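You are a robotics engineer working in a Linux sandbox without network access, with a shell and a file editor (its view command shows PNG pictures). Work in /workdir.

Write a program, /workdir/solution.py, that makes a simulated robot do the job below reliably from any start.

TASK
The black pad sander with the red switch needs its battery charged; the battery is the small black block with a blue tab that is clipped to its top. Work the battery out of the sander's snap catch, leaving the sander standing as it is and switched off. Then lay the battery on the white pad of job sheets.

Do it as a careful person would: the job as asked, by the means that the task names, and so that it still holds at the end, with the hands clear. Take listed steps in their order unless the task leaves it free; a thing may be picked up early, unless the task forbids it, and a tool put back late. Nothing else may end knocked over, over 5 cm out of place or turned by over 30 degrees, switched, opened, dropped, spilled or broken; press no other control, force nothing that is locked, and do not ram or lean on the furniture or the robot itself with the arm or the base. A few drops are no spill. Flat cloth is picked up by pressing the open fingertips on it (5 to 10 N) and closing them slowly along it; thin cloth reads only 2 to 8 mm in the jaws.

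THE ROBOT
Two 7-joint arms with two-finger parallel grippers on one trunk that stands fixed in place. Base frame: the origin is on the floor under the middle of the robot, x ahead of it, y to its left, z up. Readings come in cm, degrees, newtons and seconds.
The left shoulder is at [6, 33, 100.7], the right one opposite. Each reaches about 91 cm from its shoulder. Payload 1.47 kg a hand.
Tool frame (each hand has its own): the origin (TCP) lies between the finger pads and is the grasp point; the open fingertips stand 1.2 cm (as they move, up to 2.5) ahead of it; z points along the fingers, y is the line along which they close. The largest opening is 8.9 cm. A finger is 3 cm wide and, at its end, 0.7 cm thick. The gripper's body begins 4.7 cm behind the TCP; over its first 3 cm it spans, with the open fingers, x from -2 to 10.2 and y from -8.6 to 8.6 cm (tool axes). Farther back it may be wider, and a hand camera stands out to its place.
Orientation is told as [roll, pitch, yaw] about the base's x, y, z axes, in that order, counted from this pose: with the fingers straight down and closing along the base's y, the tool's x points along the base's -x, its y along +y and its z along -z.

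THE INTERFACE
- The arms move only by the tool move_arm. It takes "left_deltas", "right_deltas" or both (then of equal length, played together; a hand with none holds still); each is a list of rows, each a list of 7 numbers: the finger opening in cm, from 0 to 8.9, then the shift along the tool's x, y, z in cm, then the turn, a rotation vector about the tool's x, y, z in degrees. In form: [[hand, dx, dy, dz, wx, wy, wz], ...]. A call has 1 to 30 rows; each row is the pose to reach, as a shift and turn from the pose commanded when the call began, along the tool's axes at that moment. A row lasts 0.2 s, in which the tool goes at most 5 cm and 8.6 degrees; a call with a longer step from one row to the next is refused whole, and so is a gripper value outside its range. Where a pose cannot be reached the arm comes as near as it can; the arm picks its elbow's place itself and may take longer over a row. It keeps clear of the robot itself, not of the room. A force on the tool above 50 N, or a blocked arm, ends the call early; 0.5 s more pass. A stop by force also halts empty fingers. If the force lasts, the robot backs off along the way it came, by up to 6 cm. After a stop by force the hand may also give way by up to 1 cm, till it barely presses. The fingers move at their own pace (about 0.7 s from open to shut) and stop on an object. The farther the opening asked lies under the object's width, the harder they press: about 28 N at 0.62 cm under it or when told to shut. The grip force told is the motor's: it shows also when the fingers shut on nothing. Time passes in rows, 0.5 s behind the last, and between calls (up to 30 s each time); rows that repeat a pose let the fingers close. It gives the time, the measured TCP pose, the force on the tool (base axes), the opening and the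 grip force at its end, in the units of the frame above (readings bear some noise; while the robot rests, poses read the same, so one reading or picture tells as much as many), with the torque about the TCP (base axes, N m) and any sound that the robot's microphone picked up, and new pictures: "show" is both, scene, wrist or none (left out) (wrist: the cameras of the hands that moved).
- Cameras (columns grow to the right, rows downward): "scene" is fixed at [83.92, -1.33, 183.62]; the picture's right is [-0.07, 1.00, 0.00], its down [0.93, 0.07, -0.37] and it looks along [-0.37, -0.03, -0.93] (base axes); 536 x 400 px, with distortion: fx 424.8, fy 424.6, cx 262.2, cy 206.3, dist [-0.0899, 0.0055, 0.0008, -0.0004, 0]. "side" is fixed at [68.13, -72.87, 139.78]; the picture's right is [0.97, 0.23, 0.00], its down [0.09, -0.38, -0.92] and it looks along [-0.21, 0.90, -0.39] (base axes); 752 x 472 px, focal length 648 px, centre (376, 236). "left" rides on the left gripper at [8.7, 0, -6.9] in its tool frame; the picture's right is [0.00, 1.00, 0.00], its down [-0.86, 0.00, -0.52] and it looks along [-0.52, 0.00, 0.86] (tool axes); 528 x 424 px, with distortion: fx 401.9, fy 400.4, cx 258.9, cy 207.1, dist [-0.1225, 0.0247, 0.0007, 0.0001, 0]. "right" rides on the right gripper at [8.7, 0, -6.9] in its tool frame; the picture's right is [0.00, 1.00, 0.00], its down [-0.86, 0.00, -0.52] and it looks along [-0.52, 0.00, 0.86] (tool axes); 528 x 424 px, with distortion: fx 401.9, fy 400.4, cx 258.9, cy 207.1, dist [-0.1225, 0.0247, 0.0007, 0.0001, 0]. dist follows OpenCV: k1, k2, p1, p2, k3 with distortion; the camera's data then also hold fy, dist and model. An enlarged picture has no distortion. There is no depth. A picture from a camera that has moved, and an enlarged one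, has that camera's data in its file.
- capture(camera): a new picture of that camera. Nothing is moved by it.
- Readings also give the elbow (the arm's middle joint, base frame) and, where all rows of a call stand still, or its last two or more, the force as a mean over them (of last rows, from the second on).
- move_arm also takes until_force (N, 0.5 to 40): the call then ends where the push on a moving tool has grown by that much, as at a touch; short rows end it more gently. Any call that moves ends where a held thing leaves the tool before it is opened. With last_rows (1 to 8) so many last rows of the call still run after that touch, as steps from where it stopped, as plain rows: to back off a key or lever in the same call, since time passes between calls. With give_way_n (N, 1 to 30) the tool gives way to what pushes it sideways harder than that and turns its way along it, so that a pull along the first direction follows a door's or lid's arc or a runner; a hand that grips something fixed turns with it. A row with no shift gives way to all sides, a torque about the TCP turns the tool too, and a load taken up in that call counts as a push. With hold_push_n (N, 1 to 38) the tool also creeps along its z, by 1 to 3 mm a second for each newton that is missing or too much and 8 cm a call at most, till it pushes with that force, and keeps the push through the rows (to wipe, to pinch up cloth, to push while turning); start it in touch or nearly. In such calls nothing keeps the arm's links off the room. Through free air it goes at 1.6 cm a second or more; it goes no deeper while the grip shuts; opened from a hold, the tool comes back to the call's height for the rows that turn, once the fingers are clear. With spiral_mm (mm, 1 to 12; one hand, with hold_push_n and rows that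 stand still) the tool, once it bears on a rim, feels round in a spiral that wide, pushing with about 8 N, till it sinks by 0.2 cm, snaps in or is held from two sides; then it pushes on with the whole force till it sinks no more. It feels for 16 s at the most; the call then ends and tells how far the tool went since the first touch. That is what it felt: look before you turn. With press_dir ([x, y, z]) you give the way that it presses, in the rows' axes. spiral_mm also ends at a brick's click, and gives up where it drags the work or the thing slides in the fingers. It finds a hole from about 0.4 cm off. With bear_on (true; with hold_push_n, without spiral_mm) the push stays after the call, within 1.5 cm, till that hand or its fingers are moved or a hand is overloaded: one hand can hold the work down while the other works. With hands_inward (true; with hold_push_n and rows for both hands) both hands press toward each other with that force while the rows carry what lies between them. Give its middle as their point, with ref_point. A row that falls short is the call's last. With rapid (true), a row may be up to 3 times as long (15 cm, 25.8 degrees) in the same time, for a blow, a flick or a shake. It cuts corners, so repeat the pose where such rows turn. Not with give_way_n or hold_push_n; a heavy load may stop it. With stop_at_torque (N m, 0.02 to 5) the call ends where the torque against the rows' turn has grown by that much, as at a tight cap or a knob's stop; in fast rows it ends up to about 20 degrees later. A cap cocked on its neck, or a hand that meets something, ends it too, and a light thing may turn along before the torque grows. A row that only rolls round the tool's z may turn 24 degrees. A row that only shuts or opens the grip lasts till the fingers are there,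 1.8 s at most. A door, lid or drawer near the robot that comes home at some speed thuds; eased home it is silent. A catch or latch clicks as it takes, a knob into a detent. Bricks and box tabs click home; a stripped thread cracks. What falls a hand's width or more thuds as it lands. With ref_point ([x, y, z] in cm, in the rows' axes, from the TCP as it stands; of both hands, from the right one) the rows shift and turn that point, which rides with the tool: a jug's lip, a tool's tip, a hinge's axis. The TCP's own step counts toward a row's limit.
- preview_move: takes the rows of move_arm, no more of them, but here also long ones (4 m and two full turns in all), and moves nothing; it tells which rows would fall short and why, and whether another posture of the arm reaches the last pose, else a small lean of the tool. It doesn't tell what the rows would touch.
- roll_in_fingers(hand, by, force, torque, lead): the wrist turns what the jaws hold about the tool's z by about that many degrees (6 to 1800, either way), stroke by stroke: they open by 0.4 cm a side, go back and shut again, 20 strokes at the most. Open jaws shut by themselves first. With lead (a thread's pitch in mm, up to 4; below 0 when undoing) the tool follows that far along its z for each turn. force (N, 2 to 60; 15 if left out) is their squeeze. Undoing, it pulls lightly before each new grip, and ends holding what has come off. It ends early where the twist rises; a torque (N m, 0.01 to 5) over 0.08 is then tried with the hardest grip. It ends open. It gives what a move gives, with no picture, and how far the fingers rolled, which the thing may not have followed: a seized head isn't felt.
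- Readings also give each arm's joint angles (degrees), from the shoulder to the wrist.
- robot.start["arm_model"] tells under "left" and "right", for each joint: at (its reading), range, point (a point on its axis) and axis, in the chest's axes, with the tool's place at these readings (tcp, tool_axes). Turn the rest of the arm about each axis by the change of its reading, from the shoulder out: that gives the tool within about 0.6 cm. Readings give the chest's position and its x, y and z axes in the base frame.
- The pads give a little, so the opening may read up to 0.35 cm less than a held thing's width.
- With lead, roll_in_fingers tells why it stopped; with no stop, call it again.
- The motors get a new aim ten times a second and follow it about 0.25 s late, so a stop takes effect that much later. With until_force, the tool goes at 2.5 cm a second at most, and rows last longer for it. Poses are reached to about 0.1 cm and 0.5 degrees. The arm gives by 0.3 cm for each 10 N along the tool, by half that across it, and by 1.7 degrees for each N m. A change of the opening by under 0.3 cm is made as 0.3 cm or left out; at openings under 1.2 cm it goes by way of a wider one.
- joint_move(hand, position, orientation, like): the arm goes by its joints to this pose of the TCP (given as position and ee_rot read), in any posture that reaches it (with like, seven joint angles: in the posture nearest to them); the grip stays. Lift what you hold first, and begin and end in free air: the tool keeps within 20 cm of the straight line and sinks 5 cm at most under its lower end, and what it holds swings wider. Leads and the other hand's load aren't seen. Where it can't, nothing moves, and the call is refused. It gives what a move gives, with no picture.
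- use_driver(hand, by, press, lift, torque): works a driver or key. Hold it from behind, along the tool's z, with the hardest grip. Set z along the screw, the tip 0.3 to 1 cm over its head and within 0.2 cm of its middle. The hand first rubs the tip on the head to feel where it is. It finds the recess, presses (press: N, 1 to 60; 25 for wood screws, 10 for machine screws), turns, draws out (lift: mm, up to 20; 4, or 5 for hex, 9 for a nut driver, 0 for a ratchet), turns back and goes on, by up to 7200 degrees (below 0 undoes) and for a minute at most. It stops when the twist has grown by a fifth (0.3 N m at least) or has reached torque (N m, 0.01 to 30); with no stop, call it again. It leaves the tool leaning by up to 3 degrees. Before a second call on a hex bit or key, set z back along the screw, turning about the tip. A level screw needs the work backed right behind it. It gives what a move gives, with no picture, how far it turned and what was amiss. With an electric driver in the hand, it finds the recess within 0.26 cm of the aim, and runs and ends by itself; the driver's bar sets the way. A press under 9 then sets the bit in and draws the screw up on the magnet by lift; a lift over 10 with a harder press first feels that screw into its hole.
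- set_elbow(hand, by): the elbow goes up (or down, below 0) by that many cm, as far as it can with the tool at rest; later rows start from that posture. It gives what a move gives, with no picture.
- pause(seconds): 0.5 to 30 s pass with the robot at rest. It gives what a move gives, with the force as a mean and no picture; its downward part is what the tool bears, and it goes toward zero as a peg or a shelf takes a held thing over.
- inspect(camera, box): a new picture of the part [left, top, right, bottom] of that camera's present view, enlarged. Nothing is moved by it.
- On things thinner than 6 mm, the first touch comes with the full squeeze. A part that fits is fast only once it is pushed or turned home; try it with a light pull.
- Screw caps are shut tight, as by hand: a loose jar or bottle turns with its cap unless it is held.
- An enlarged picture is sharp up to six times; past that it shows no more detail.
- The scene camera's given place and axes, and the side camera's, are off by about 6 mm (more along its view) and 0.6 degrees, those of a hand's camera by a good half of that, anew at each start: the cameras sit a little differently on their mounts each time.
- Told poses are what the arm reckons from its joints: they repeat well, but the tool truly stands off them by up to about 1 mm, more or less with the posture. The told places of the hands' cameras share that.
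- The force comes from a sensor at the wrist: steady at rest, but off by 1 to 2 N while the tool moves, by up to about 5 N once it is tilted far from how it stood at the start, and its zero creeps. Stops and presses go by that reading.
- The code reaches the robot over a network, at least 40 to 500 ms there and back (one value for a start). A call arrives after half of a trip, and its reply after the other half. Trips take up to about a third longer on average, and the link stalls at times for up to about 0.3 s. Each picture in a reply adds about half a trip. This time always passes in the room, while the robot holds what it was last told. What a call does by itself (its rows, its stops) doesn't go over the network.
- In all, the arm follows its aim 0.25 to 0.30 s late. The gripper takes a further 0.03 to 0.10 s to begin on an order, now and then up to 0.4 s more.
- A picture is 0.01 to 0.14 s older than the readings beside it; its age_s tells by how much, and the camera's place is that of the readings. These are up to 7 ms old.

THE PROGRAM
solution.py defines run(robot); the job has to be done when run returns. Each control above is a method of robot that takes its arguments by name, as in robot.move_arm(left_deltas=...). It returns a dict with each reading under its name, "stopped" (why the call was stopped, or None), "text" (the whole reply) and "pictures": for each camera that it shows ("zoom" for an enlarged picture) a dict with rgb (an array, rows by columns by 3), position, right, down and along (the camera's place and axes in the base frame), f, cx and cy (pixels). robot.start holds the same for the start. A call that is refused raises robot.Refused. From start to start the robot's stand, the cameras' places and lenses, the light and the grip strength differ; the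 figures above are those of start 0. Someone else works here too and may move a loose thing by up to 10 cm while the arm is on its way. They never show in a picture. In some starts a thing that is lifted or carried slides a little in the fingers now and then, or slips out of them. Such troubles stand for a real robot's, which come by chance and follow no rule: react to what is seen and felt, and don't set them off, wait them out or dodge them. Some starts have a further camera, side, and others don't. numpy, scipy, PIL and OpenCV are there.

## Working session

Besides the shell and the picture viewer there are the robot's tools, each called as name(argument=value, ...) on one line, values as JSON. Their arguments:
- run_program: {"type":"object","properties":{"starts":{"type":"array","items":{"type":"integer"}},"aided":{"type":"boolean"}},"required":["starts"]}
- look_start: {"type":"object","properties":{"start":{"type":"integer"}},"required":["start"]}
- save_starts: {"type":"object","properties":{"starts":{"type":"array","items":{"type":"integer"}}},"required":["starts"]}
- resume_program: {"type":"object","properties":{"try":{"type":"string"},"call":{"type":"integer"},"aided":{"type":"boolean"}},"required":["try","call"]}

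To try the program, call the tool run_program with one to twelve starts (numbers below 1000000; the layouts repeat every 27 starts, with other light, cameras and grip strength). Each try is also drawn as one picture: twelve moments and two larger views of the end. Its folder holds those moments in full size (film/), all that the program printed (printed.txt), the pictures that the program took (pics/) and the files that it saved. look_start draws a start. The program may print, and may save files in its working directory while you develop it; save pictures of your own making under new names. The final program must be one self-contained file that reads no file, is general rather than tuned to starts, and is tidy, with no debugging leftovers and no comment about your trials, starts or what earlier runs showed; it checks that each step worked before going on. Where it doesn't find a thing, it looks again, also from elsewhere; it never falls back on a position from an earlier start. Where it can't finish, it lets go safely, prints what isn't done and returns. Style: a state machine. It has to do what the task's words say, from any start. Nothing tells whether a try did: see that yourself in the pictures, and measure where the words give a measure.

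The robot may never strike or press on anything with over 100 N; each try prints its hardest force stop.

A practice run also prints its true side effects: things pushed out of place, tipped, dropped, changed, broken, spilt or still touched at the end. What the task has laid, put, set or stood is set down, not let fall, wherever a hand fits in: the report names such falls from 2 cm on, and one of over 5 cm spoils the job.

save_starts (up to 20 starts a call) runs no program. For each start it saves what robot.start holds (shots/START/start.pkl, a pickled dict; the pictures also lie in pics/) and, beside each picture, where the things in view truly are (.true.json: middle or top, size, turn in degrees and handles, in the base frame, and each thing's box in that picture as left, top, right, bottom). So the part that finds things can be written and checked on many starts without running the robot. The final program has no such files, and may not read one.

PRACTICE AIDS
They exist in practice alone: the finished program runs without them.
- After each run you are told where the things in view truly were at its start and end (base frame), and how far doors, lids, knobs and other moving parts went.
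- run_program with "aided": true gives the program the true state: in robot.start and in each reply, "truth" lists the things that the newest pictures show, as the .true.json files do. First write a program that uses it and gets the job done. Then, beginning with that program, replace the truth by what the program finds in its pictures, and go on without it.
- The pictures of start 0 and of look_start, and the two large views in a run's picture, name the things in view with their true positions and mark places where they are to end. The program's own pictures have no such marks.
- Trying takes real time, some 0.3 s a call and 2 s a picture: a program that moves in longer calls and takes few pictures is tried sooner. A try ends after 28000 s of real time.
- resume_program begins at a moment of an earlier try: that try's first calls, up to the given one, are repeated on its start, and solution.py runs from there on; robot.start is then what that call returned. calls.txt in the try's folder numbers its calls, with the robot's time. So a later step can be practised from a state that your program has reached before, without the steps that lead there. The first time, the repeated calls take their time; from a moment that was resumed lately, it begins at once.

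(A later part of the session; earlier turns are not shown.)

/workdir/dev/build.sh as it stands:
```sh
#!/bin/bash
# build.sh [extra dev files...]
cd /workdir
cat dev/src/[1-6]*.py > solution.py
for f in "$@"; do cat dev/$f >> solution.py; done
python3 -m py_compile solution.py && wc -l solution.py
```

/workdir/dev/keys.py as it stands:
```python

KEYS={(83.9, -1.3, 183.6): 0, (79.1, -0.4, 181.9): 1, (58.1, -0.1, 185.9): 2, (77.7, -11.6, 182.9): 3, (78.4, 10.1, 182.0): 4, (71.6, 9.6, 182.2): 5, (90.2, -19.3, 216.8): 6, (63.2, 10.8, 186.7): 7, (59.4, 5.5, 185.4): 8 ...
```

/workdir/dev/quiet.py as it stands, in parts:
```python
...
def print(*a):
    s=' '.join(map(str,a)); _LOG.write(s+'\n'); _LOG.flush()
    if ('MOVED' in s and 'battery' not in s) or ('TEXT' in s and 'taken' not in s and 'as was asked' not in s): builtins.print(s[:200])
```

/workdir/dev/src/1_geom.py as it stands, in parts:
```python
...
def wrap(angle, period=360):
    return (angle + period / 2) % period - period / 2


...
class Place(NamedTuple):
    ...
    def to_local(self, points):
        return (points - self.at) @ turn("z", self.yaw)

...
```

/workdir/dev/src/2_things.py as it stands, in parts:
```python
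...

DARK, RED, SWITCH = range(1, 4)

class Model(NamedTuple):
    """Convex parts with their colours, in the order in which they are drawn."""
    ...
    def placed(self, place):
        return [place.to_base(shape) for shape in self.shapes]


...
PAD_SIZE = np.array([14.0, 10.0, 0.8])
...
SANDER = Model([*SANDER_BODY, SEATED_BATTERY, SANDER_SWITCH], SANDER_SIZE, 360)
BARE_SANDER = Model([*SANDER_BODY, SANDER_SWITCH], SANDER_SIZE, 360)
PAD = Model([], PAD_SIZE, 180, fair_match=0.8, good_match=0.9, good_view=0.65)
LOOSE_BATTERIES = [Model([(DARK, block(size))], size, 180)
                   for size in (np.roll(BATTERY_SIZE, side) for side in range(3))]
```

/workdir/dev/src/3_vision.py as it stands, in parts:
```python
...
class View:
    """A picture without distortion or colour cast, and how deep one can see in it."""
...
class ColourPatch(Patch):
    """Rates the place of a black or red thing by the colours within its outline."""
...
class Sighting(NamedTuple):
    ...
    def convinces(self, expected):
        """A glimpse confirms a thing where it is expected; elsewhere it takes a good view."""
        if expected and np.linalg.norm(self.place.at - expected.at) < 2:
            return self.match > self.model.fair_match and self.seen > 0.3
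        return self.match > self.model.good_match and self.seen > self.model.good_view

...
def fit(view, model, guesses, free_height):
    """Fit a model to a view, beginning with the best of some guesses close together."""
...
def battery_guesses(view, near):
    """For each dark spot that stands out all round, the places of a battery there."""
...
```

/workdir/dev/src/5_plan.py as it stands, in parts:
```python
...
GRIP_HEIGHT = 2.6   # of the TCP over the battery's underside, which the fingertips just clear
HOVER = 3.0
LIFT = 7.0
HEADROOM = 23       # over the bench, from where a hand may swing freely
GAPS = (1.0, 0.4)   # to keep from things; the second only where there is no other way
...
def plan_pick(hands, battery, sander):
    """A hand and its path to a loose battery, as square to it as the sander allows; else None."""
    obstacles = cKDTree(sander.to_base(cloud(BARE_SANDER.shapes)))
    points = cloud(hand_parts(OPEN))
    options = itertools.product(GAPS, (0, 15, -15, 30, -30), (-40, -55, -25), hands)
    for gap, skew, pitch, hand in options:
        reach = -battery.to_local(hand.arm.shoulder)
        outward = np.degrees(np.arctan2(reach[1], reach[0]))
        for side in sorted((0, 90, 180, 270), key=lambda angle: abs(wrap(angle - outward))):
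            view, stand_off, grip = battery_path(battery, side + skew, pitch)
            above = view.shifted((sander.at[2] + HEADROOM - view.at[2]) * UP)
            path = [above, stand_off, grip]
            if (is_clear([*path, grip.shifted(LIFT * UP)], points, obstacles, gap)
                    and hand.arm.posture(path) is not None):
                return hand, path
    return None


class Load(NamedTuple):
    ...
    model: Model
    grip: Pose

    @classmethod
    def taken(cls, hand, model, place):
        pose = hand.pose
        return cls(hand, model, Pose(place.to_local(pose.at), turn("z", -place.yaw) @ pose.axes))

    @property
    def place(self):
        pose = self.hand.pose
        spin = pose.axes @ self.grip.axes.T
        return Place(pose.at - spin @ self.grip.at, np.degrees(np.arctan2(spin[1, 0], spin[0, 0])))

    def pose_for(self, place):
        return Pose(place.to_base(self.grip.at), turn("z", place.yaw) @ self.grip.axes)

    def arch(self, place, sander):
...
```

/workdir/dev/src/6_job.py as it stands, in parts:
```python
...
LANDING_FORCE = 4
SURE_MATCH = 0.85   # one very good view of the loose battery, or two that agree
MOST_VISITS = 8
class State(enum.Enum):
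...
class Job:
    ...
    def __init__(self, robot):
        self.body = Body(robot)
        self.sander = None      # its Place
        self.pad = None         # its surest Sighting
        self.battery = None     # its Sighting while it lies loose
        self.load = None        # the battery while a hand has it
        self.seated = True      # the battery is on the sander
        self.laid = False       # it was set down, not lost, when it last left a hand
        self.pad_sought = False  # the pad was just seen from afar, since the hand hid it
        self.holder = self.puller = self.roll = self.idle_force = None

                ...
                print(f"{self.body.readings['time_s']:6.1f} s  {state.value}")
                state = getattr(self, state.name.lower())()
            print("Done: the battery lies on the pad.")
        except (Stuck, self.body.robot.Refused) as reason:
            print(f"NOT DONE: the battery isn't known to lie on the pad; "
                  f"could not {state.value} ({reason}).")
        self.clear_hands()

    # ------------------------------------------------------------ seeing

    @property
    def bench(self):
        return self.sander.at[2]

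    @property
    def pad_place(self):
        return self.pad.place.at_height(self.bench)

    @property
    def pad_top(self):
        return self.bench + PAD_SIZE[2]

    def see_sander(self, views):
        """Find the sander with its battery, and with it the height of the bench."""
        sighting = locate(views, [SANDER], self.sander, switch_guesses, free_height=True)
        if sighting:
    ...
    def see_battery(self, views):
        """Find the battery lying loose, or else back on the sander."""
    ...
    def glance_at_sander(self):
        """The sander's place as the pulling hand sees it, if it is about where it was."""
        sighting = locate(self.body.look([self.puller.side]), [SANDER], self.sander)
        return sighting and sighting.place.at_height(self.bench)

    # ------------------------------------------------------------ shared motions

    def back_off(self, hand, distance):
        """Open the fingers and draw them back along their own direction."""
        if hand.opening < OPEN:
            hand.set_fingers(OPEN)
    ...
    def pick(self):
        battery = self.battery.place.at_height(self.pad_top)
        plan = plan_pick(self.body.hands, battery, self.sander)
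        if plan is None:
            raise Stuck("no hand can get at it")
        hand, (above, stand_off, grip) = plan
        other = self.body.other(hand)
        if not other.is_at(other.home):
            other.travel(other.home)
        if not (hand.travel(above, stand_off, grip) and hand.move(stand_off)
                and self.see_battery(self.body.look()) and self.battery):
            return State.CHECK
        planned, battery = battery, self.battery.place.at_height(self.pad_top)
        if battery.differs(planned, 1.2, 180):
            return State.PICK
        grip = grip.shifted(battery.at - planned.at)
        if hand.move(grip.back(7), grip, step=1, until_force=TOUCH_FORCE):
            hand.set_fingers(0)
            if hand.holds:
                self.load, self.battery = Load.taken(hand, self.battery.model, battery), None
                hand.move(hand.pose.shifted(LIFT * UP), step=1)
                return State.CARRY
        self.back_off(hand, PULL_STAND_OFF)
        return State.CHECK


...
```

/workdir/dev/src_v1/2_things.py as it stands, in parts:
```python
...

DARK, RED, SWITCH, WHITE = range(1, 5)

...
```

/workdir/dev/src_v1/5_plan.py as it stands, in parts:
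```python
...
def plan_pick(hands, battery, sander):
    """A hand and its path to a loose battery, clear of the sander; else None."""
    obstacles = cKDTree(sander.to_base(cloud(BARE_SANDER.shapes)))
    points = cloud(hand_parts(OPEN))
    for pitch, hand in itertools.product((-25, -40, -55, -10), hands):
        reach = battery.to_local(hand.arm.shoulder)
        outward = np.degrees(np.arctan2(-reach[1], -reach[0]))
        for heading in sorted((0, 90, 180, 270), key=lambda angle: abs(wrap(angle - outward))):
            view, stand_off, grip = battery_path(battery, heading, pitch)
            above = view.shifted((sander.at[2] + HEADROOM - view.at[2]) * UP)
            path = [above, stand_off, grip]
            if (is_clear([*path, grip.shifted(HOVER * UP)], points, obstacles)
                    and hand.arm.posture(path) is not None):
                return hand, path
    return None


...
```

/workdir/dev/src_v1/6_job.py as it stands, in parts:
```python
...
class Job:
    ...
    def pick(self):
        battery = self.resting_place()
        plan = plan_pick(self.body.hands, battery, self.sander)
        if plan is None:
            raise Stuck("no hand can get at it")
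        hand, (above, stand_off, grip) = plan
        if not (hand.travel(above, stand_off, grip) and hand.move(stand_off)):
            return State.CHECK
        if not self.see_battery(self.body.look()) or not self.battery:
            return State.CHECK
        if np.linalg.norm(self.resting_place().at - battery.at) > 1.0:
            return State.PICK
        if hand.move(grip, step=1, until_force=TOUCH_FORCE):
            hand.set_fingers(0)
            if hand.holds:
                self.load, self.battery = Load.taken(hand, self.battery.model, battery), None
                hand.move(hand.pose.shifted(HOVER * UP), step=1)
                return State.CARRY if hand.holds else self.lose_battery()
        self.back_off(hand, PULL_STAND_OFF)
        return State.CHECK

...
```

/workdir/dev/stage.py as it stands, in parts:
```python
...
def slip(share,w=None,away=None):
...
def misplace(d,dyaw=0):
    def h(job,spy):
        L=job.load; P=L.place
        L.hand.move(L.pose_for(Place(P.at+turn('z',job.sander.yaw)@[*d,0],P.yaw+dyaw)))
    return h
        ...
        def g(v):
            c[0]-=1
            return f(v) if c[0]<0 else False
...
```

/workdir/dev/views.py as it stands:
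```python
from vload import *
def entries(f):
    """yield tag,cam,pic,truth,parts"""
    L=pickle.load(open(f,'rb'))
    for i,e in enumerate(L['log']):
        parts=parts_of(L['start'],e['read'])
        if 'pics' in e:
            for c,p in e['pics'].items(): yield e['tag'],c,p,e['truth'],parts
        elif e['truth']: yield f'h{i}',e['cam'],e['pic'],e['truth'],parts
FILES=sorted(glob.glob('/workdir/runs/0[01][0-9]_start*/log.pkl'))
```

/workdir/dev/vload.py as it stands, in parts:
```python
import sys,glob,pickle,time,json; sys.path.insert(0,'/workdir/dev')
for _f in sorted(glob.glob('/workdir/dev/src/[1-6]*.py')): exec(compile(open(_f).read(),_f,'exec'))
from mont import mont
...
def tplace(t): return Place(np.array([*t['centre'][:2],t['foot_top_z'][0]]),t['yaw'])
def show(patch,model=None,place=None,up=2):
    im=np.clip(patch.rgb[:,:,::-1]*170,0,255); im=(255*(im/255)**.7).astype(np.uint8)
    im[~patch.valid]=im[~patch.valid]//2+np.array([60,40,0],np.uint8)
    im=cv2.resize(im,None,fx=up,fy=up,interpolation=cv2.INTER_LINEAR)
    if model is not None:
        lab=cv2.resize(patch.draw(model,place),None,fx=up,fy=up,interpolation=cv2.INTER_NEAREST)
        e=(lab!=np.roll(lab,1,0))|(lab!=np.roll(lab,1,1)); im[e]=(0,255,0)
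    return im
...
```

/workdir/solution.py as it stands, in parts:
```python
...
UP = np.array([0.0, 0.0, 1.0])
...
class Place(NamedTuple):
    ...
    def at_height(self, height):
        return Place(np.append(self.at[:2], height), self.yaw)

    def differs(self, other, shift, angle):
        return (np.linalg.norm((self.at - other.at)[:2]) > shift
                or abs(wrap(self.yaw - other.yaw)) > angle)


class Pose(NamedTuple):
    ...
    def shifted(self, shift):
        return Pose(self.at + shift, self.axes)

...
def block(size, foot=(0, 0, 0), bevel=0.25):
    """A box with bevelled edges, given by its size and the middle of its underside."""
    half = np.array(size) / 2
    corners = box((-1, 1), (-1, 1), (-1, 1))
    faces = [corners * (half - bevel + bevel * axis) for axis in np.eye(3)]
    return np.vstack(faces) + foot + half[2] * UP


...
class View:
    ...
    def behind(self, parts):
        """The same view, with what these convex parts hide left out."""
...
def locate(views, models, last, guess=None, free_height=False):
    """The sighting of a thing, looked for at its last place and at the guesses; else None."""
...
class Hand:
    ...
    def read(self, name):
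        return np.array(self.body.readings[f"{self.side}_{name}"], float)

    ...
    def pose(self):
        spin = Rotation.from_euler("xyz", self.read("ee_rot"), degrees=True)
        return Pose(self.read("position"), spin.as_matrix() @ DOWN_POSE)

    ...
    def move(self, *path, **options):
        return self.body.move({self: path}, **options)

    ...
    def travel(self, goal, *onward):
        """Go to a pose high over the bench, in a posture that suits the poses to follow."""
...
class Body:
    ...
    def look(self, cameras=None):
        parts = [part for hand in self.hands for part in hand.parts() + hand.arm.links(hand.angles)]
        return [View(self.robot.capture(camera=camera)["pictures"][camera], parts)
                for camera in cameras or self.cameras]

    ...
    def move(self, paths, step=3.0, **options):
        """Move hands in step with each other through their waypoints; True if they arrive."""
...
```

```bash
cd /workdir && cp -r dev/src dev/src_v2 && python3 - <<'EOF'
import re
def sub(f,a,b,n=1):
    p='/workdir/dev/src/'+f; s=open(p).read(); assert s.count(a)>=1,(f,a); 
    if n==1: assert s.count(a)==1,(f,a,s.count(a))
    open(p,'w').write(s.replace(a,b))
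sub('5_plan.py','LIFT = 7.0\n','')
sub('5_plan.py','HOVER = 3.0\n','HOVER = 3.0         # of the battery over what it is to lie on\n')
sub('5_plan.py','grip.shifted(LIFT * UP)','grip.shifted(HOVER * UP)')
sub('6_job.py','hand.pose.shifted(LIFT * UP)','hand.pose.shifted(HOVER * UP)')
sub('6_job.py','''        self.sander = None      # its Place
        self.pad = None         # its surest Sighting
        self.battery = None     # its Sighting while it lies loose
        self.load = None        # the battery while a hand has it
        self.seated = True      # the battery is on the sander
        self.laid = False       # it was set down, not lost, when it last left a hand
        self.pad_sought = False  # the pad was just seen from afar, since the hand hid it
''','''        self.sander = None       # its Place
        self.pad = None          # its surest Sighting
        self.battery = None      # its Sighting while it lies loose
        self.load = None         # the battery while a hand has it
        self.seated = True       # the battery is on the sander
        self.laid = False        # it was set down, not lost, when it last left a hand
        self.pad_sought = False  # the pad was just seen from afar, since the hand hid it
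''')
sub('6_job.py','''    # ------------------------------------------------------------ seeing

    @property
    def bench(self):''','''    @property
    def bench(self):''')
sub('6_job.py','''        return self.bench + PAD_SIZE[2]

    def see_sander''','''        return self.bench + PAD_SIZE[2]

    # ------------------------------------------------------------ seeing

    def see_sander''')
sub('6_job.py','''        return sighting and sighting.place.at_height(self.bench)
''','''        return sighting and sighting.place.at_height(self.bench)

    def glance_at_battery(self, hand):
        """The loose battery as this hand sees it, if it is about where it was."""
        views = [view.behind(SANDER.placed(self.sander)) for view in self.body.look([hand.side])]
        return locate(views, [self.battery.model], self.battery.place)
''')
sub('6_job.py','''        if not (hand.travel(above, stand_off, grip) and hand.move(stand_off)
                and self.see_battery(self.body.look()) and self.battery):
            return State.CHECK
        planned, battery = battery, self.battery.place.at_height(self.pad_top)
        if battery.differs(planned, 1.2, 180):
            return State.PICK
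''','''        arrived = hand.travel(above, stand_off, grip) and hand.move(stand_off)
        self.battery = self.glance_at_battery(hand) if arrived else None
        if self.battery is None:
            return State.CHECK
        planned, battery = battery, self.battery.place.at_height(self.pad_top)
        if battery.differs(planned, 1.2, 15):
            return State.PICK
''')
sub('2_things.py','''PAD = Model([], PAD_SIZE, 180, fair_match=0.8, good_match=0.9, good_view=0.65)
''','''PAD = Model([(WHITE, block(PAD_SIZE))], PAD_SIZE, 180,
            fair_match=0.8, good_match=0.9, good_view=0.65)
''')
sub('2_things.py','DARK, RED, SWITCH = range(1, 4)','DARK, RED, SWITCH, WHITE = range(1, 5)')
EOF
grep -n "PAD\b" dev/src/*.py | head -20; dev/build.sh; awk 'length>100{print FILENAME": "FNR": "length}' solution.py; python3 -m pyflakes solution.py 2>&1 | head
```

```text
dev/src/2_things.py:53:PAD = Model([(WHITE, block(PAD_SIZE))], PAD_SIZE, 180,
dev/src/3_vision.py:201:    kind = EdgePatch if model is PAD else ColourPatch
dev/src/6_job.py:84:        sighting = locate([view.behind(hidden) for view in views], [PAD],
1159 solution.py
python3.13: No module named pyflakes
```

```bash
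cd /workdir && cat > dev/unused.py <<'EOF'
import ast,collections,re
src=open('/workdir/solution.py').read(); t=ast.parse(src)
defs=[]
for n in ast.walk(t):
    if isinstance(n,(ast.FunctionDef,ast.ClassDef)): defs.append(n.name)
    elif isinstance(n,ast.Name) and isinstance(n.ctx,ast.Store): defs.append(n.id)
    elif isinstance(n,ast.Attribute) and isinstance(n.ctx,ast.Store): defs.append(n.attr)
    elif isinstance(n,ast.alias): defs.append((n.asname or n.name).split('.')[0])
    elif isinstance(n,ast.arg): defs.append(n.arg)
used=collections.Counter()
for n in ast.walk(t):
    if isinstance(n,ast.Name) and isinstance(n.ctx,ast.Load): used[n.id]+=1
    elif isinstance(n,ast.Attribute) and isinstance(n.ctx,ast.Load): used[n.attr]+=1
print(sorted({d for d in defs if not used[d]}))
EOF
python3 dev/unused.py
cat > dev/scen.py <<'EOF'
SCEN={
15:dict(FIND=nosd,CARRY=slip(0.4)),
18:dict(CARRY=slip(0.3)),
14:dict(FIND=nosd,CARRY=slip(0.45)),
0:dict(FIND=nosd,CARRY=slip(0.5)),
3:dict(FIND=nosd,CARRY=slip(0.35)),
6:dict(CARRY=slip(0.55)),
7:dict(FIND=nosd,LAY=misplace((0,-4.5))),
8:dict(FIND=nosd,PULL=slip(0.4)),
}
EOF
dev/build.sh harness.py stage.py keys.py scen.py
```

```text
['_', 'align', 'approach', 'carry', 'check', 'find', 'hold', 'lay', 'pull']
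1271 solution.py
```

run_program(starts=[15,18,14,0,3,6,7,8], aided=true)

```text
start 15: the program ran to its end; ended at 97 s after 57 calls; force stops 0; side effects: none; picture: runs/017_start15/film.png
truly, at the start (base frame, cm): pad sander middle [62.5, -5.9, 98.1], turned -45.0 degrees; sander battery middle [59.1, -2.5, 103.4], turned -45.0 degrees; pad of job sheets middle [74.2, 7.8, 92.4], turned -135.0 degrees; sander switch middle [63.2, -6.6, 104.6], slid to 0.0 (shut 0.0, open 1.0)
truly, at the end (base frame, cm): pad sander middle [62.4, -6.0, 98.1], turned -45.0 degrees; sander battery middle [74.3, 8.7, 94.5], turned 8.0 degrees; pad of job sheets middle [74.3, 7.8, 92.4], turned -135.0 degrees; sander switch middle [63.1, -6.7, 104.6], slid to 0.0 (shut 0.0, open 1.0)
truly, parts that move: sander switch slides from 0 (shut) to 10 (open) mm: 0 at the start, 0 to 0 on the way, 0 at the end
FIND APPROACH ALIGN HOLD GRIP PULL CARRY STAGED slip at [-4.65  9.54 13.64] CARRY The battery has left the fingers. CHECK PICK CARRY AIM LAY CHECK Done: the battery lies on the pad. 96.6

start 18: the program ran to its end; ended at 100 s after 55 calls; force stops 0; side effects: none; picture: runs/017_start18/film.png
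truly, at the start (base frame, cm): pad sander middle [59.0, -9.5, 98.1], turned -45.0 degrees; sander battery middle [55.6, -6.1, 103.4], turned -45.0 degrees; pad of job sheets middle [70.7, 4.3, 92.4], turned -135.0 degrees; sander switch middle [59.7, -10.2, 104.6], slid to 0.0 (shut 0.0, open 1.0)
truly, at the end (base frame, cm): pad sander middle [58.9, -9.5, 98.1], turned -45.0 degrees; sander battery middle [71.2, 4.5, 94.5], turned -30.0 degrees; pad of job sheets middle [71.0, 4.4, 92.4], turned -135.0 degrees; sander switch middle [59.6, -10.2, 104.6], slid to 0.0 (shut 0.0, open 1.0)
truly, parts that move: sander switch slides from 0 (shut) to 10 (open) mm: 0 at the start, 0 to 0 on the way, 0 at the end
FIND APPROACH ALIGN HOLD GRIP PULL CARRY STAGED slip at [-4.79  7.24 13.69] CARRY The battery has left the fingers. CHECK PICK CARRY AIM LAY CHECK Done: the battery lies on the pad. 100.3

start 14: the program ran to its end; ended at 92 s after 49 calls; force stops 0; side effects: none; picture: runs/017_start14/film.png
truly, at the start (base frame, cm): pad sander middle [59.0, -9.5, 98.1], turned -45.0 degrees; sander battery middle [55.6, -6.1, 103.4], turned -45.0 degrees; pad of job sheets middle [70.7, 4.3, 92.4], turned -135.0 degrees; sander switch middle [59.7, -10.2, 104.6], slid to 0.0 (shut 0.0, open 1.0)
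truly, at the end (base frame, cm): pad sander middle [59.0, -9.4, 98.1], turned -44.0 degrees; sander battery middle [71.0, 4.6, 94.5], turned -57.0 degrees; pad of job sheets middle [70.7, 4.3, 92.4], turned -135.0 degrees; sander switch middle [59.8, -10.0, 104.6], slid to 0.0 (shut 0.0, open 1.0)
truly, parts that move: sander switch slides from 0 (shut) to 10 (open) mm: 0 at the start, 0 to 0 on the way, 0 at the end
FIND APPROACH ALIGN HOLD GRIP PULL CARRY STAGED slip at [-4.75  9.55 13.72] CARRY The battery has left the fingers. CHECK PICK CARRY AIM LAY CHECK Done: the battery lies on the pad. 91.5

start 0: the program ran to its end; ended at 90 s after 49 calls; force stops 0; side effects: none; picture: runs/017_start0/film.png
truly, at the start (base frame, cm): pad sander middle [66.0, -9.5, 98.1], turned -45.0 degrees; sander battery middle [62.7, -6.1, 103.4], turned -45.0 degrees; pad of job sheets middle [77.8, 4.3, 92.4], turned -135.0 degrees; sander switch middle [66.8, -10.2, 104.6], slid to 0.0 (shut 0.0, open 1.0)
truly, at the end (base frame, cm): pad sander middle [66.1, -9.1, 98.1], turned -44.0 degrees; sander battery middle [77.5, 4.6, 94.5], turned -54.0 degrees; pad of job sheets middle [77.8, 4.3, 92.4], turned -135.0 degrees; sander switch middle [66.8, -9.8, 104.6], slid to 0.0 (shut 0.0, open 1.0)
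truly, parts that move: sander switch slides from 0 (shut) to 10 (open) mm: 0 at the start, 0 to 0 on the way, 0 at the end
FIND APPROACH ALIGN HOLD GRIP PULL CARRY STAGED slip at [-4.76 12.01 13.69] CARRY The battery has left the fingers. CHECK PICK CARRY AIM LAY CHECK Done: the battery lies on the pad. 90.3

start 3: the program ran to its end; ended at 152 s after 66 calls; force stops 0; side effects: none; picture: runs/017_start3/film.png
truly, at the start (base frame, cm): pad sander middle [66.0, -9.5, 98.1], turned -45.0 degrees; sander battery middle [62.7, -6.1, 103.4], turned -45.0 degrees; pad of job sheets middle [77.8, 4.3, 92.4], turned -135.0 degrees; sander switch middle [66.8, -10.2, 104.6], slid to 0.0 (shut 0.0, open 1.0)
truly, at the end (base frame, cm): pad sander middle [66.1, -9.2, 98.1], turned -45.0 degrees; sander battery middle [77.1, 4.3, 94.5], turned -36.0 degrees; pad of job sheets middle [77.8, 4.3, 92.4], turned -135.0 degrees; sander switch middle [66.8, -9.9, 104.6], slid to 0.0 (shut 0.0, open 1.0)
truly, parts that move: sander switch slides from 0 (shut) to 10 (open) mm: 0 at the start, 0 to 0 on the way, 0 at the end
FIND APPROACH ALIGN HOLD GRIP PULL CARRY STAGED slip at [-4.73  9.56 13.7 ] CARRY The battery has left the fingers. CHECK PICK CARRY AIM LAY CHECK Done: the battery lies on the pad. 151.9

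start 6: the program ran to its end; ended at 86 s after 54 calls; force stops 0; side effects: none; picture: runs/017_start6/film.png
truly, at the start (base frame, cm): pad sander middle [66.0, -9.5, 98.1], turned -45.0 degrees; sander battery middle [62.7, -6.1, 103.4], turned -45.0 degrees; pad of job sheets middle [77.8, 4.3, 92.4], turned -135.0 degrees; sander switch middle [66.8, -10.2, 104.6], slid to 0.0 (shut 0.0, open 1.0)
truly, at the end (base frame, cm): pad sander middle [66.0, -9.4, 98.1], turned -45.0 degrees; sander battery middle [77.8, 4.5, 94.5], turned -42.0 degrees; pad of job sheets middle [77.8, 4.3, 92.4], turned -135.0 degrees; sander switch middle [66.7, -10.1, 104.6], slid to 0.0 (shut 0.0, open 1.0)
truly, parts that move: sander switch slides from 0 (shut) to 10 (open) mm: 0 at the start, 0 to 0 on the way, 0 at the end; fan filter louvre turns from 0 (shut) to 80 (open) degrees: -0 at the start, -0 to -0 on the way, -0 at the end
FIND APPROACH ALIGN HOLD GRIP PULL CARRY STAGED slip at [-3.99 13.1  11.74] CARRY The battery has left the fingers. CHECK PICK CARRY AIM LAY CHECK Done: the battery lies on the pad. 86.3

start 7: the program ran to its end; ended at 95 s after 52 calls; force stops 0; side effects: none; picture: runs/017_start7/film.png
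truly, at the start (base frame, cm): pad sander middle [62.5, -5.9, 98.1], turned -45.0 degrees; sander battery middle [59.1, -2.5, 103.4], turned -45.0 degrees; pad of job sheets middle [74.2, 7.8, 92.4], turned -135.0 degrees; sander switch middle [63.2, -6.6, 104.6], slid to 0.0 (shut 0.0, open 1.0)
truly, at the end (base frame, cm): pad sander middle [62.6, -5.7, 98.1], turned -45.0 degrees; sander battery middle [74.2, 7.7, 94.5], turned -41.0 degrees; pad of job sheets middle [74.2, 7.8, 92.4], turned -135.0 degrees; sander switch middle [63.3, -6.4, 104.6], slid to 0.0 (shut 0.0, open 1.0)
truly, parts that move: sander switch slides from 0 (shut) to 10 (open) mm: 0 at the start, 0 to 0 on the way, 0 at the end
FIND APPROACH ALIGN HOLD GRIP PULL CARRY AIM LAY CHECK PICK CARRY AIM LAY CHECK Done: the battery lies on the pad. 94.8

start 8: the program ran to its end; ended at 88 s after 52 calls; force stops 0; side effects: none; picture: runs/017_start8/film.png
truly, at the start (base frame, cm): pad sander middle [59.0, -9.5, 98.1], turned -45.0 degrees; sander battery middle [55.6, -6.1, 103.4], turned -45.0 degrees; pad of job sheets middle [70.7, 4.3, 92.4], turned -135.0 degrees; sander switch middle [59.7, -10.2, 104.6], slid to 0.0 (shut 0.0, open 1.0)
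truly, at the end (base frame, cm): pad sander middle [59.1, -9.3, 98.1], turned -44.0 degrees; sander battery middle [70.3, 4.3, 94.5], turned -44.0 degrees; pad of job sheets middle [70.7, 4.3, 92.4], turned -135.0 degrees; sander switch middle [59.8, -10.0, 104.6], slid to 0.0 (shut 0.0, open 1.0)
truly, parts that move: sander switch slides from 0 (shut) to 10 (open) mm: 0 at the start, 0 to 0 on the way, 0 at the end
FIND APPROACH ALIGN HOLD GRIP PULL STAGED slip at [-4.85 -0.01 10.02] ALIGN HOLD GRIP PULL CARRY AIM LAY CHECK Done: the battery lies on the pad. 88.3
```

```bash
cd /workdir && cut -c1-230 runs/017_start3/trace.txt | sed -n '20,120p'
```

```text
   cpu 0.0  S[-0.12 -0.02  0.26] 0.4  P[ 0.58 -0.5   0.26] 0.1
  36.8 s  carry the battery to the pad
      move_arm 38.7 left [69.25, 1.11, 108.66] [0.1, 55.0, 135.3] F[-0.2, -0.5, -1.9] w6.2 J[ 36.  17. -11.  98.  58.  21. -65.] []
STAGED slip at [-4.73  9.56 13.7 ]
      move_arm 40.9 left [69.24, 1.12, 108.66] [0.0, 55.0, 135.3] F[0.5, -0.5, 0.0] w8.85 J[ 36.  17. -11.  98.  58.  21. -65.] []
      move_arm 43.7 left [69.23, 1.13, 108.67] [0.0, 55.0, 135.3] F[0.1, -0.9, -0.1] w0.0 J[ 36.  17. -11.  98.  58.  21. -65.] []
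   cpu 0.1  S[-0.04  0.05  0.26] 0.4  P[ 0.58 -0.5   0.26] 0.1
  43.7 s  carry the battery to the pad
The battery has left the fingers.
      move_arm 45.5 left [66.96, 3.38, 112.97] [0.0, 55.0, 135.3] F[0.0, -0.4, -0.2] w0.0 J[ 36.   9. -13. 102.  51.  24. -59.] []
      move_arm 48.2 left [66.97, 3.39, 112.96] [0.0, 55.0, 135.3] F[-0.1, -0.5, -0.3] w8.89 J[ 36.   9. -13. 102.  51.  24. -59.] []
      move_arm 50.2 left [63.42, 6.9, 119.38] [0.0, 55.0, 135.3] F[0.4, -0.8, -0.5] w8.89 J[ 36.  -2. -14. 105.  40.  30. -50.] []
      move_arm 52.6 right [66.95, -10.57, 102.84] [-10.1, -9.7, 137.1] F[-0.3, 0.2, 0.1] w8.89 J[19. 34. -6. 62. 17. 82. 56.] []
      move_arm 54.5 right [66.92, -12.27, 109.63] [-10.1, -9.7, 137.1] F[-0.5, 0.5, -0.2] w8.89 J[16. 39. -6. 42. 18. 96. 58.] []
      move_arm 57.3 right [62.72, -19.09, 115.64] [-35.7, -8.2, 141.1] F[-0.3, 0.6, -0.3] w8.89 J[ 9.  5. -6. 90. 34. 68. 36.] []
   cpu 0.0  S[-0.12 -0.02  0.26] 0.4  P[ 0.58 -0.5   0.26] 0.1
  57.3 s  find where the battery lies
      move_arm 63.5 left [63.47, 6.94, 126.9] [0.1, 54.9, 135.4] F[0.3, -0.5, 0.5] w8.89 J[ 34.  -1. -15.  93.  32.  40. -41.] []
      joint_move 66.8 left [44.28, 14.71, 126.95] [-0.1, -15.2, 0.0] F[0.2, -0.3, 0.0] w8.89 J[  33.  -11.   -2.   82.   -8.   96. -151.] []
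      move_arm 69.0 right [62.75, -19.02, 128.76] [-35.5, -8.5, 141.4] F[-0.2, 0.1, 0.1] w8.89 J[ 6. 16. -7. 54. 34. 91. 47.] []
      joint_move 74.1 right [43.68, -16.13, 128.81] [-0.1, -15.2, 0.0] F[-0.1, -0.1, 0.1] w8.89 J[  30.  -11.   -1.   78.   -8.   99. -153.] []
      joint_move 80.2 left [44.33, 14.63, 126.97] [0.1, -15.0, 30.3] F[-0.4, -0.2, 0.6] w8.89 J[  32.   -5.    2.   74.  -14.  104. -120.] []
      joint_move 88.4 right [43.7, -16.22, 128.79] [0.0, -14.8, 30.0] F[-0.2, 0.5, -0.1] w8.89 J[-17. -15.  30.  79.  12.  99. 166.] []
      joint_move 98.9 left [44.31, 14.68, 126.92] [-0.2, -15.0, -30.0] F[-0.1, -0.5, -0.2] w8.89 J[-24. -17.  36.  83.  14.  96. 165.] []
      joint_move 105.7 right [43.65, -16.2, 128.77] [-0.1, -14.8, -30.1] F[0.1, 0.0, -0.2] w8.89 J[  28.   -6.    4.   71.  -13.  107. -122.] []
   cpu 9.6  S[-0.01 -0.3   0.26] -0.4  P[ 0.58 -0.5   0.26] 0.1  B[-1.15 -0.17] -4.2 [5.  6.2 3.4] tilt 10
 105.7 s  pick the battery up again
      joint_move 113.7 right [35.69, -16.27, 124.77] [0.0, 0.2, 0.0] F[0.2, 0.3, -0.3] w8.89 J[  31.  -16.   -1.   85.   -0.  110. -150.] []
      joint_move 119.6 left [66.88, 8.32, 115.18] [0.0, 39.9, 95.7] F[0.1, -0.2, -0.2] w8.89 J[  4.  28.   8.  60.  35.  81. -76.] []
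      move_arm 121.7 left [66.98, 6.35, 102.74] [0.0, 39.9, 95.7] F[0.0, -0.6, 0.3] w8.89 J[  5.  27.  10.  81.  38.  63. -86.] []
      move_arm 127.0 left [68.46, 0.67, 95.85] [0.0, 39.9, 95.7] F[0.2, -1.0, -0.2] w8.89 J[ 10.  36.  11.  78.  37.  54. -85.] []
      move_arm 129.4 left [68.5, 0.67, 95.87] [0.2, 40.2, 96.2] F[-0.1, -0.7, 0.0] w8.07 J[ 10.  36.  11.  78.  38.  54. -85.] []
      move_arm 131.0 left [68.51, 0.72, 98.9] [0.2, 40.2, 96.2] F[0.0, -0.8, -1.8] w8.07 J[ 10.  35.  11.  76.  36.  57. -82.] []
   cpu 1.5  S[-0.01 -0.3   0.26] -0.4  P[ 0.58 -0.5   0.26] 0.1
 131.0 s  carry the battery to the pad
      move_arm 133.0 left [77.0, 4.31, 98.96] [-0.2, 40.5, 110.8] F[-0.4, -0.5, -1.5] w8.07 J[ 10.  46.   7.  60.  34.  54. -70.] []
   cpu 0.2  S[-0.01 -0.3   0.26] -0.4  P[ 0.58 -0.5   0.26] 0.1
 133.0 s  see the pad under the battery
   cpu 0.4  S[-0.01 -0.3   0.26] -0.4  P[ 0.58 -0.5   0.26] 0.1
 133.0 s  set the battery down
      move_arm 138.4 left [77.1, 4.37, 96.61] [0.5, 40.1, 111.1] F[-0.1, -0.2, 0.7] w8.07 J[ 10.  47.   7.  61.  34.  53. -71.] ['stopped in row 11 (left hand): the force on the tool changed by as much as was asked; the commanded 
      move_arm 140.8 left [77.1, 4.37, 96.61] [0.5, 40.1, 111.1] F[0.0, -0.4, 0.2] w8.89 J[ 10.  47.   7.  61.  34.  53. -71.] []
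      move_arm 143.4 left [74.7, 10.37, 109.22] [0.3, 40.1, 111.2] F[-0.1, -0.5, -0.2] w8.89 J[  5.  36.   7.  58.  33.  67. -68.] []
   cpu 0.0  S[-0.01 -0.3   0.26] -0.4  P[ 0.58 -0.5   0.26] 0.1
 143.4 s  find where the battery lies
   cpu 2.4  S[-0.12 -0.59  0.26] 1.2  P[ 0.39 -0.4   0.26] 1.1  B[-0.26  0.31] -1.9 [3.4 5.  6.2] tilt 0
Done: the battery lies on the pad.
      move_arm 149.6 left [74.73, 10.47, 116.58] [0.0, 40.1, 111.2] F[0.8, -0.8, -0.1] w8.89 J[  6.  53.   8.  18.  27.  87. -55.] ['left hand out of reach, approached as far as the arm can: row 3 (row 3: the arm is stretched; sho
      move_arm 151.9 left [64.32, 13.88, 123.04] [0.0, 40.1, 111.2] F[0.1, -0.7, 0.3] w8.89 J[  1.  15.   6.  68.  34.  78. -64.] []
```

View /workdir/runs/017_start3/film.png

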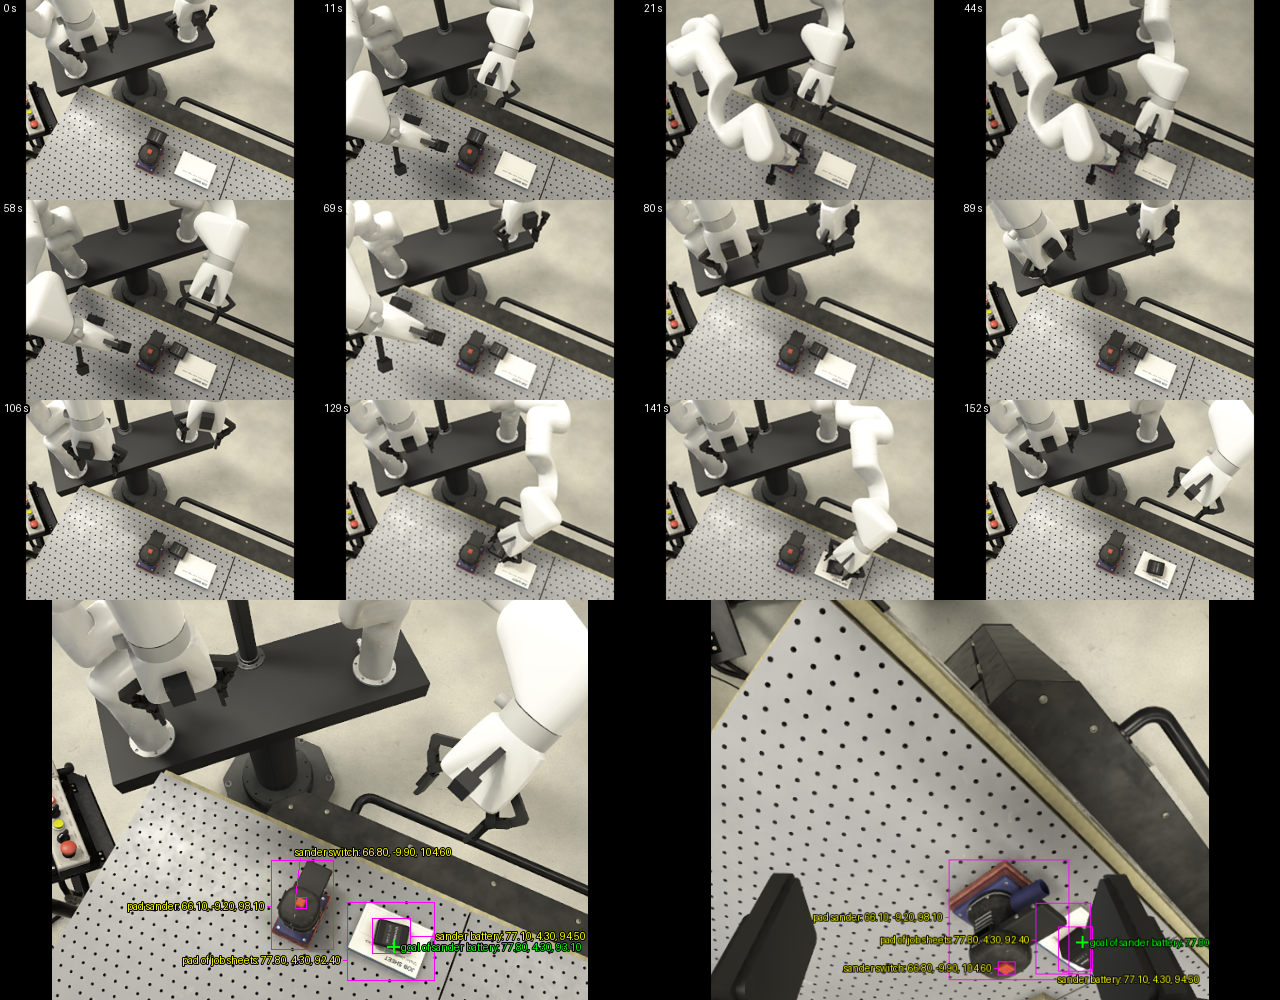

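```bash
cd /workdir/dev && cat > x2.py <<'EOF'
from views import *
ims=[]
for f in sys.argv[1:]:
    E=[(tag,c,p,T,parts) for tag,c,p,T,parts in entries(f'/workdir/runs/{f}/views.pkl')]
    for tag,c,p,T,parts in E:
        if T['sander battery']['centre'][2]>97: continue
        P=tplace(T['pad sander']); B=tplace(T['sander battery']); near=P.at+.4*UP
        v=View(p,parts).behind(SANDER.placed(P))
        s=fit(v,LOOSE_BATTERIES[0],[B],False)
        gs=list(battery_guesses(v,near))
        al=[fit(v,m,g,False) for g in gs for m in LOOSE_BATTERIES]
        ok=[x for x in al if np.linalg.norm((x.place.at-B.at)[:2])<3]; bad=[x for x in al if np.linalg.norm((x.place.at-B.at)[:2])>=3 and x.convinces(None)]
        print(f,tag,c,P.to_local(B.at),round(wrap(B.yaw-P.yaw)),'match %.2f seen %.2f'%(s.match,s.seen),'dist %.0f'%np.linalg.norm(v.eye-B.at),'found',['%.2f/%.2f'%(x.match,x.seen) for x in ok],'FALSE',[(P.to_local(x.place.at),round(x.match,2)) for x in bad])
        if len(ims)<12:
            patch=ColourPatch(v,B.at+1.7*UP,25,8)
            ims.append(show(patch,LOOSE_BATTERIES[0],s.place))
cv2.imwrite('m1.png',cv2.resize(np.vstack([np.hstack(ims[i:i+3]) for i in range(0,len(ims)-2,3)]),None,fx=.7,fy=.7))
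EOF
python3 x2.py 017_start3
```

```text
017_start3 h10 scene [-5.09  8.91  0.  ] -5 match 0.71 seen 0.95 dist 92 found ['0.64/0.82', '0.41/0.73', '0.56/0.85'] FALSE []
017_start3 h11 right [-5.09  8.91  0.  ] -5 match 0.92 seen 0.42 dist 40 found [] FALSE []
017_start3 h12 left [-5.09  8.91  0.  ] -5 match 0.75 seen 0.95 dist 40 found ['0.67/0.89', '0.52/0.88', '0.66/0.88'] FALSE []
017_start3 h13 scene [-5.09  8.91  0.  ] -5 match 0.76 seen 0.96 dist 92 found ['0.70/0.85', '0.61/1.00', '0.61/0.90'] FALSE []
017_start3 h14 right [-5.09  8.91  0.  ] -5 match 0.86 seen 0.50 dist 57 found ['0.88/0.51', '0.89/0.53', '0.90/0.53'] FALSE [(array([8.85, 7.25, 0.4 ]), np.float32(0.72))]
017_start3 h15 left [-5.09  8.91  0.  ] -5 match 0.83 seen 0.98 dist 54 found ['0.83/0.98', '0.67/1.00', '0.82/0.97', '0.80/0.97', '0.71/1.00'] FALSE []
017_start3 h16 scene [-5.09  8.91  0.  ] -5 match 0.79 seen 0.94 dist 92 found ['0.72/0.85', '0.60/1.00', '0.61/0.89'] FALSE []
017_start3 h17 right [-5.09  8.91  0.  ] -5 match 0.91 seen 0.44 dist 58 found ['0.78/0.42', '0.85/0.45', '0.90/0.46'] FALSE []
017_start3 h18 left [-5.09  8.91  0.  ] -5 match 0.86 seen 0.75 dist 52 found ['0.86/0.75', '0.75/0.75', '0.84/0.75'] FALSE []
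017_start3 h19 scene [-5.09  8.91  0.  ] -5 match 0.74 seen 0.95 dist 92 found ['0.73/0.95', '0.50/0.78', '0.59/0.93'] FALSE []
017_start3 h20 right [-5.09  8.91  0.  ] -5 match 0.78 seen 0.29 dist 55 found [] FALSE []
017_start3 h21 left [-5.09  8.91  0.  ] -5 match 0.82 seen 0.96 dist 55 found ['0.83/0.95', '0.72/1.00', '0.81/0.94'] FALSE []
017_start3 h22 left [-5.09  8.91  0.  ] -5 match 0.81 seen 0.94 dist 22 found ['0.81/0.91', '0.74/0.91', '0.75/0.88'] FALSE []
017_start3 h26 scene [-1.77 17.32  0.8 ] 9 match 0.77 seen 1.00 dist 91 found ['0.77/1.00', '0.89/1.00', '0.80/1.00'] FALSE []
017_start3 h27 right [-1.77 17.32  0.8 ] 9 match 0.78 seen 0.33 dist 67 found [] FALSE []
017_start3 h28 left [-1.77 17.32  0.8 ] 9 match 0.89 seen 1.00 dist 28 found ['0.92/1.00', '0.95/1.00', '0.86/1.00'] FALSE []
```

View /workdir/dev/m1.png

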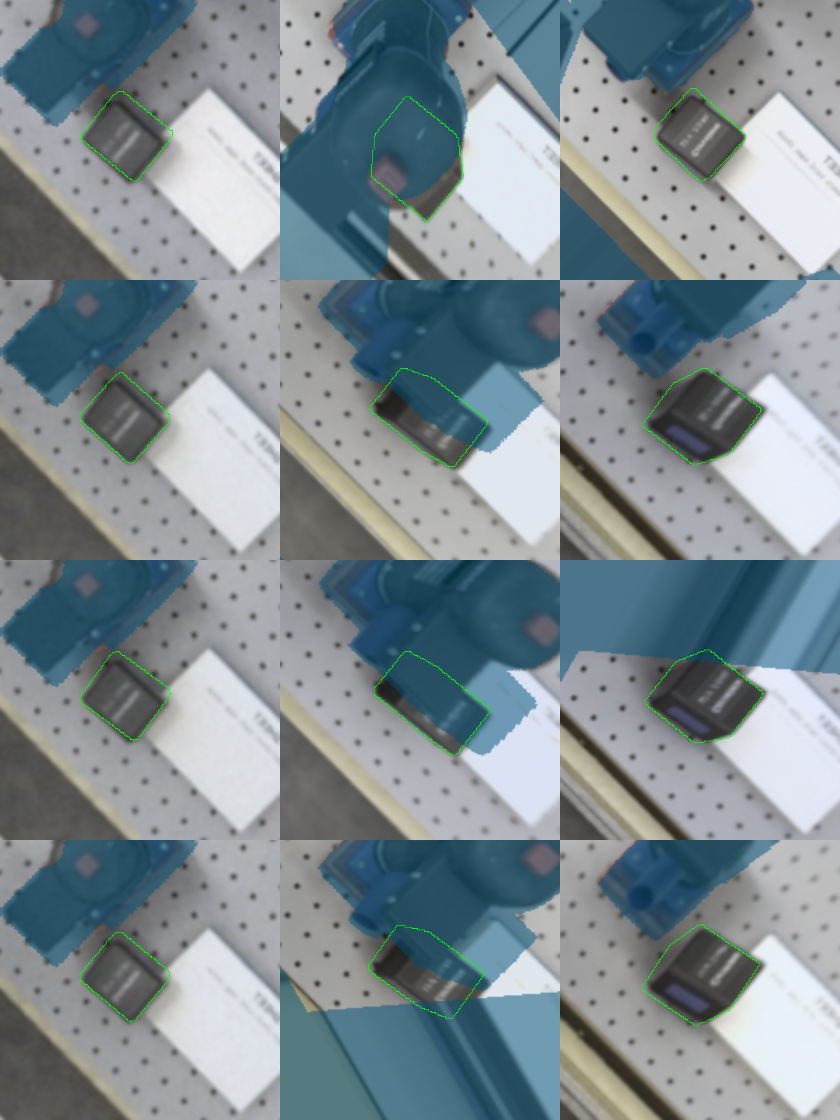

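```bash
cd /workdir/dev && cat > x3.py <<'EOF'
from views import *
from multiprocessing import Pool
def job(f):
    out=[]
    E=[(tag,c,p,T,parts) for tag,c,p,T,parts in entries(f)]
    k=[i for i,e in enumerate(E) if e[1]=='scene']
    for a,b in zip(k,k[1:]+[len(E)]):
        grp=[]
        for e in E[a:b]:
            if e[1] in [g[1] for g in grp]: break
            grp.append(e)
        T=grp[-1][3]
        if 'sander battery' not in T or 'pad sander' not in T: continue
        z=T['sander battery']['centre'][2]
        if 95.5<z<103 or z>104: continue
        if z>103 and a<4: continue
        P=tplace(T['pad sander']); B=tplace(T['sander battery']); near=P.at+.4*UP
        vs=[View(p,parts).behind(SANDER.placed(P)) for _,c,p,_,parts in grp]
        s=locate(vs,LOOSE_BATTERIES,None,lambda v:battery_guesses(v,near))
        kind='none' if s is None else 'true' if z<96 and np.linalg.norm((s.place.at-B.at)[:2])<3 else 'FALSE'
        out.append((f.split('/')[-2],grp[0][0],'loose' if z<96 else 'seated',kind,s and round(float(s.match),2),s and P.to_local(s.place.at)))
    return out
if __name__=='__main__':
    with Pool(2) as p: R=sum(p.map(job,sorted(glob.glob('/workdir/runs/01[4-7]*/views.pkl'))),[])
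    pickle.dump(R,open('x3.pkl','wb'))
    for st in('loose','seated'):
        for kind in('true','FALSE','none'):
            r=[x for x in R if x[2]==st and x[3]==kind]
            print(st,kind,len(r),sorted(x[4] for x in r)[:40] if kind!='none' else '')
    for x in R:
        if x[3]=='FALSE': print(x)
EOF
time timeout 560 python3 x3.py
```

```text
loose true 93 [0.72, 0.72, 0.74, 0.81, 0.81, 0.82, 0.82, 0.83, 0.83, 0.84, 0.84, 0.84, 0.86, 0.9, 0.9, 0.93, 0.94, 0.94, 0.94, 0.94, 0.95, 0.95, 0.95, 0.96, 0.96, 0.97, 0.97, 0.97, 0.97, 0.97, 0.97, 0.98, 0.98, 0.98, 0.98, 0.98, 0.98, 0.98, 0.98, 0.98]
loose FALSE 0 []
loose none 2 
seated true 0 []
seated FALSE 1 [0.72]
seated none 13 
('014_start8', 'h4', 'seated', 'FALSE', 0.72, array([-30.14, -14.94,   0.4 ]))
real	0m47.513s
user	1m24.116s
sys	0m1.121s
```

```bash
cd /workdir && sed -i 's/^SURE_MATCH = 0.85   # one very good view of the loose battery, or two that agree/SURE_MATCH = 0.78   # one clear view of the loose battery, or two that agree/' dev/src/6_job.py && dev/build.sh && grep -n "SURE_MATCH" solution.py && tail -5 solution.py && cp solution.py dev/sol_v3.py
```

```text
1159 solution.py
840:SURE_MATCH = 0.78   # one clear view of the loose battery, or two that agree
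933:        self.battery = loose if loose and loose.match > SURE_MATCH else None
        return State.CHECK


def run(robot):
    Job(robot).run()
```

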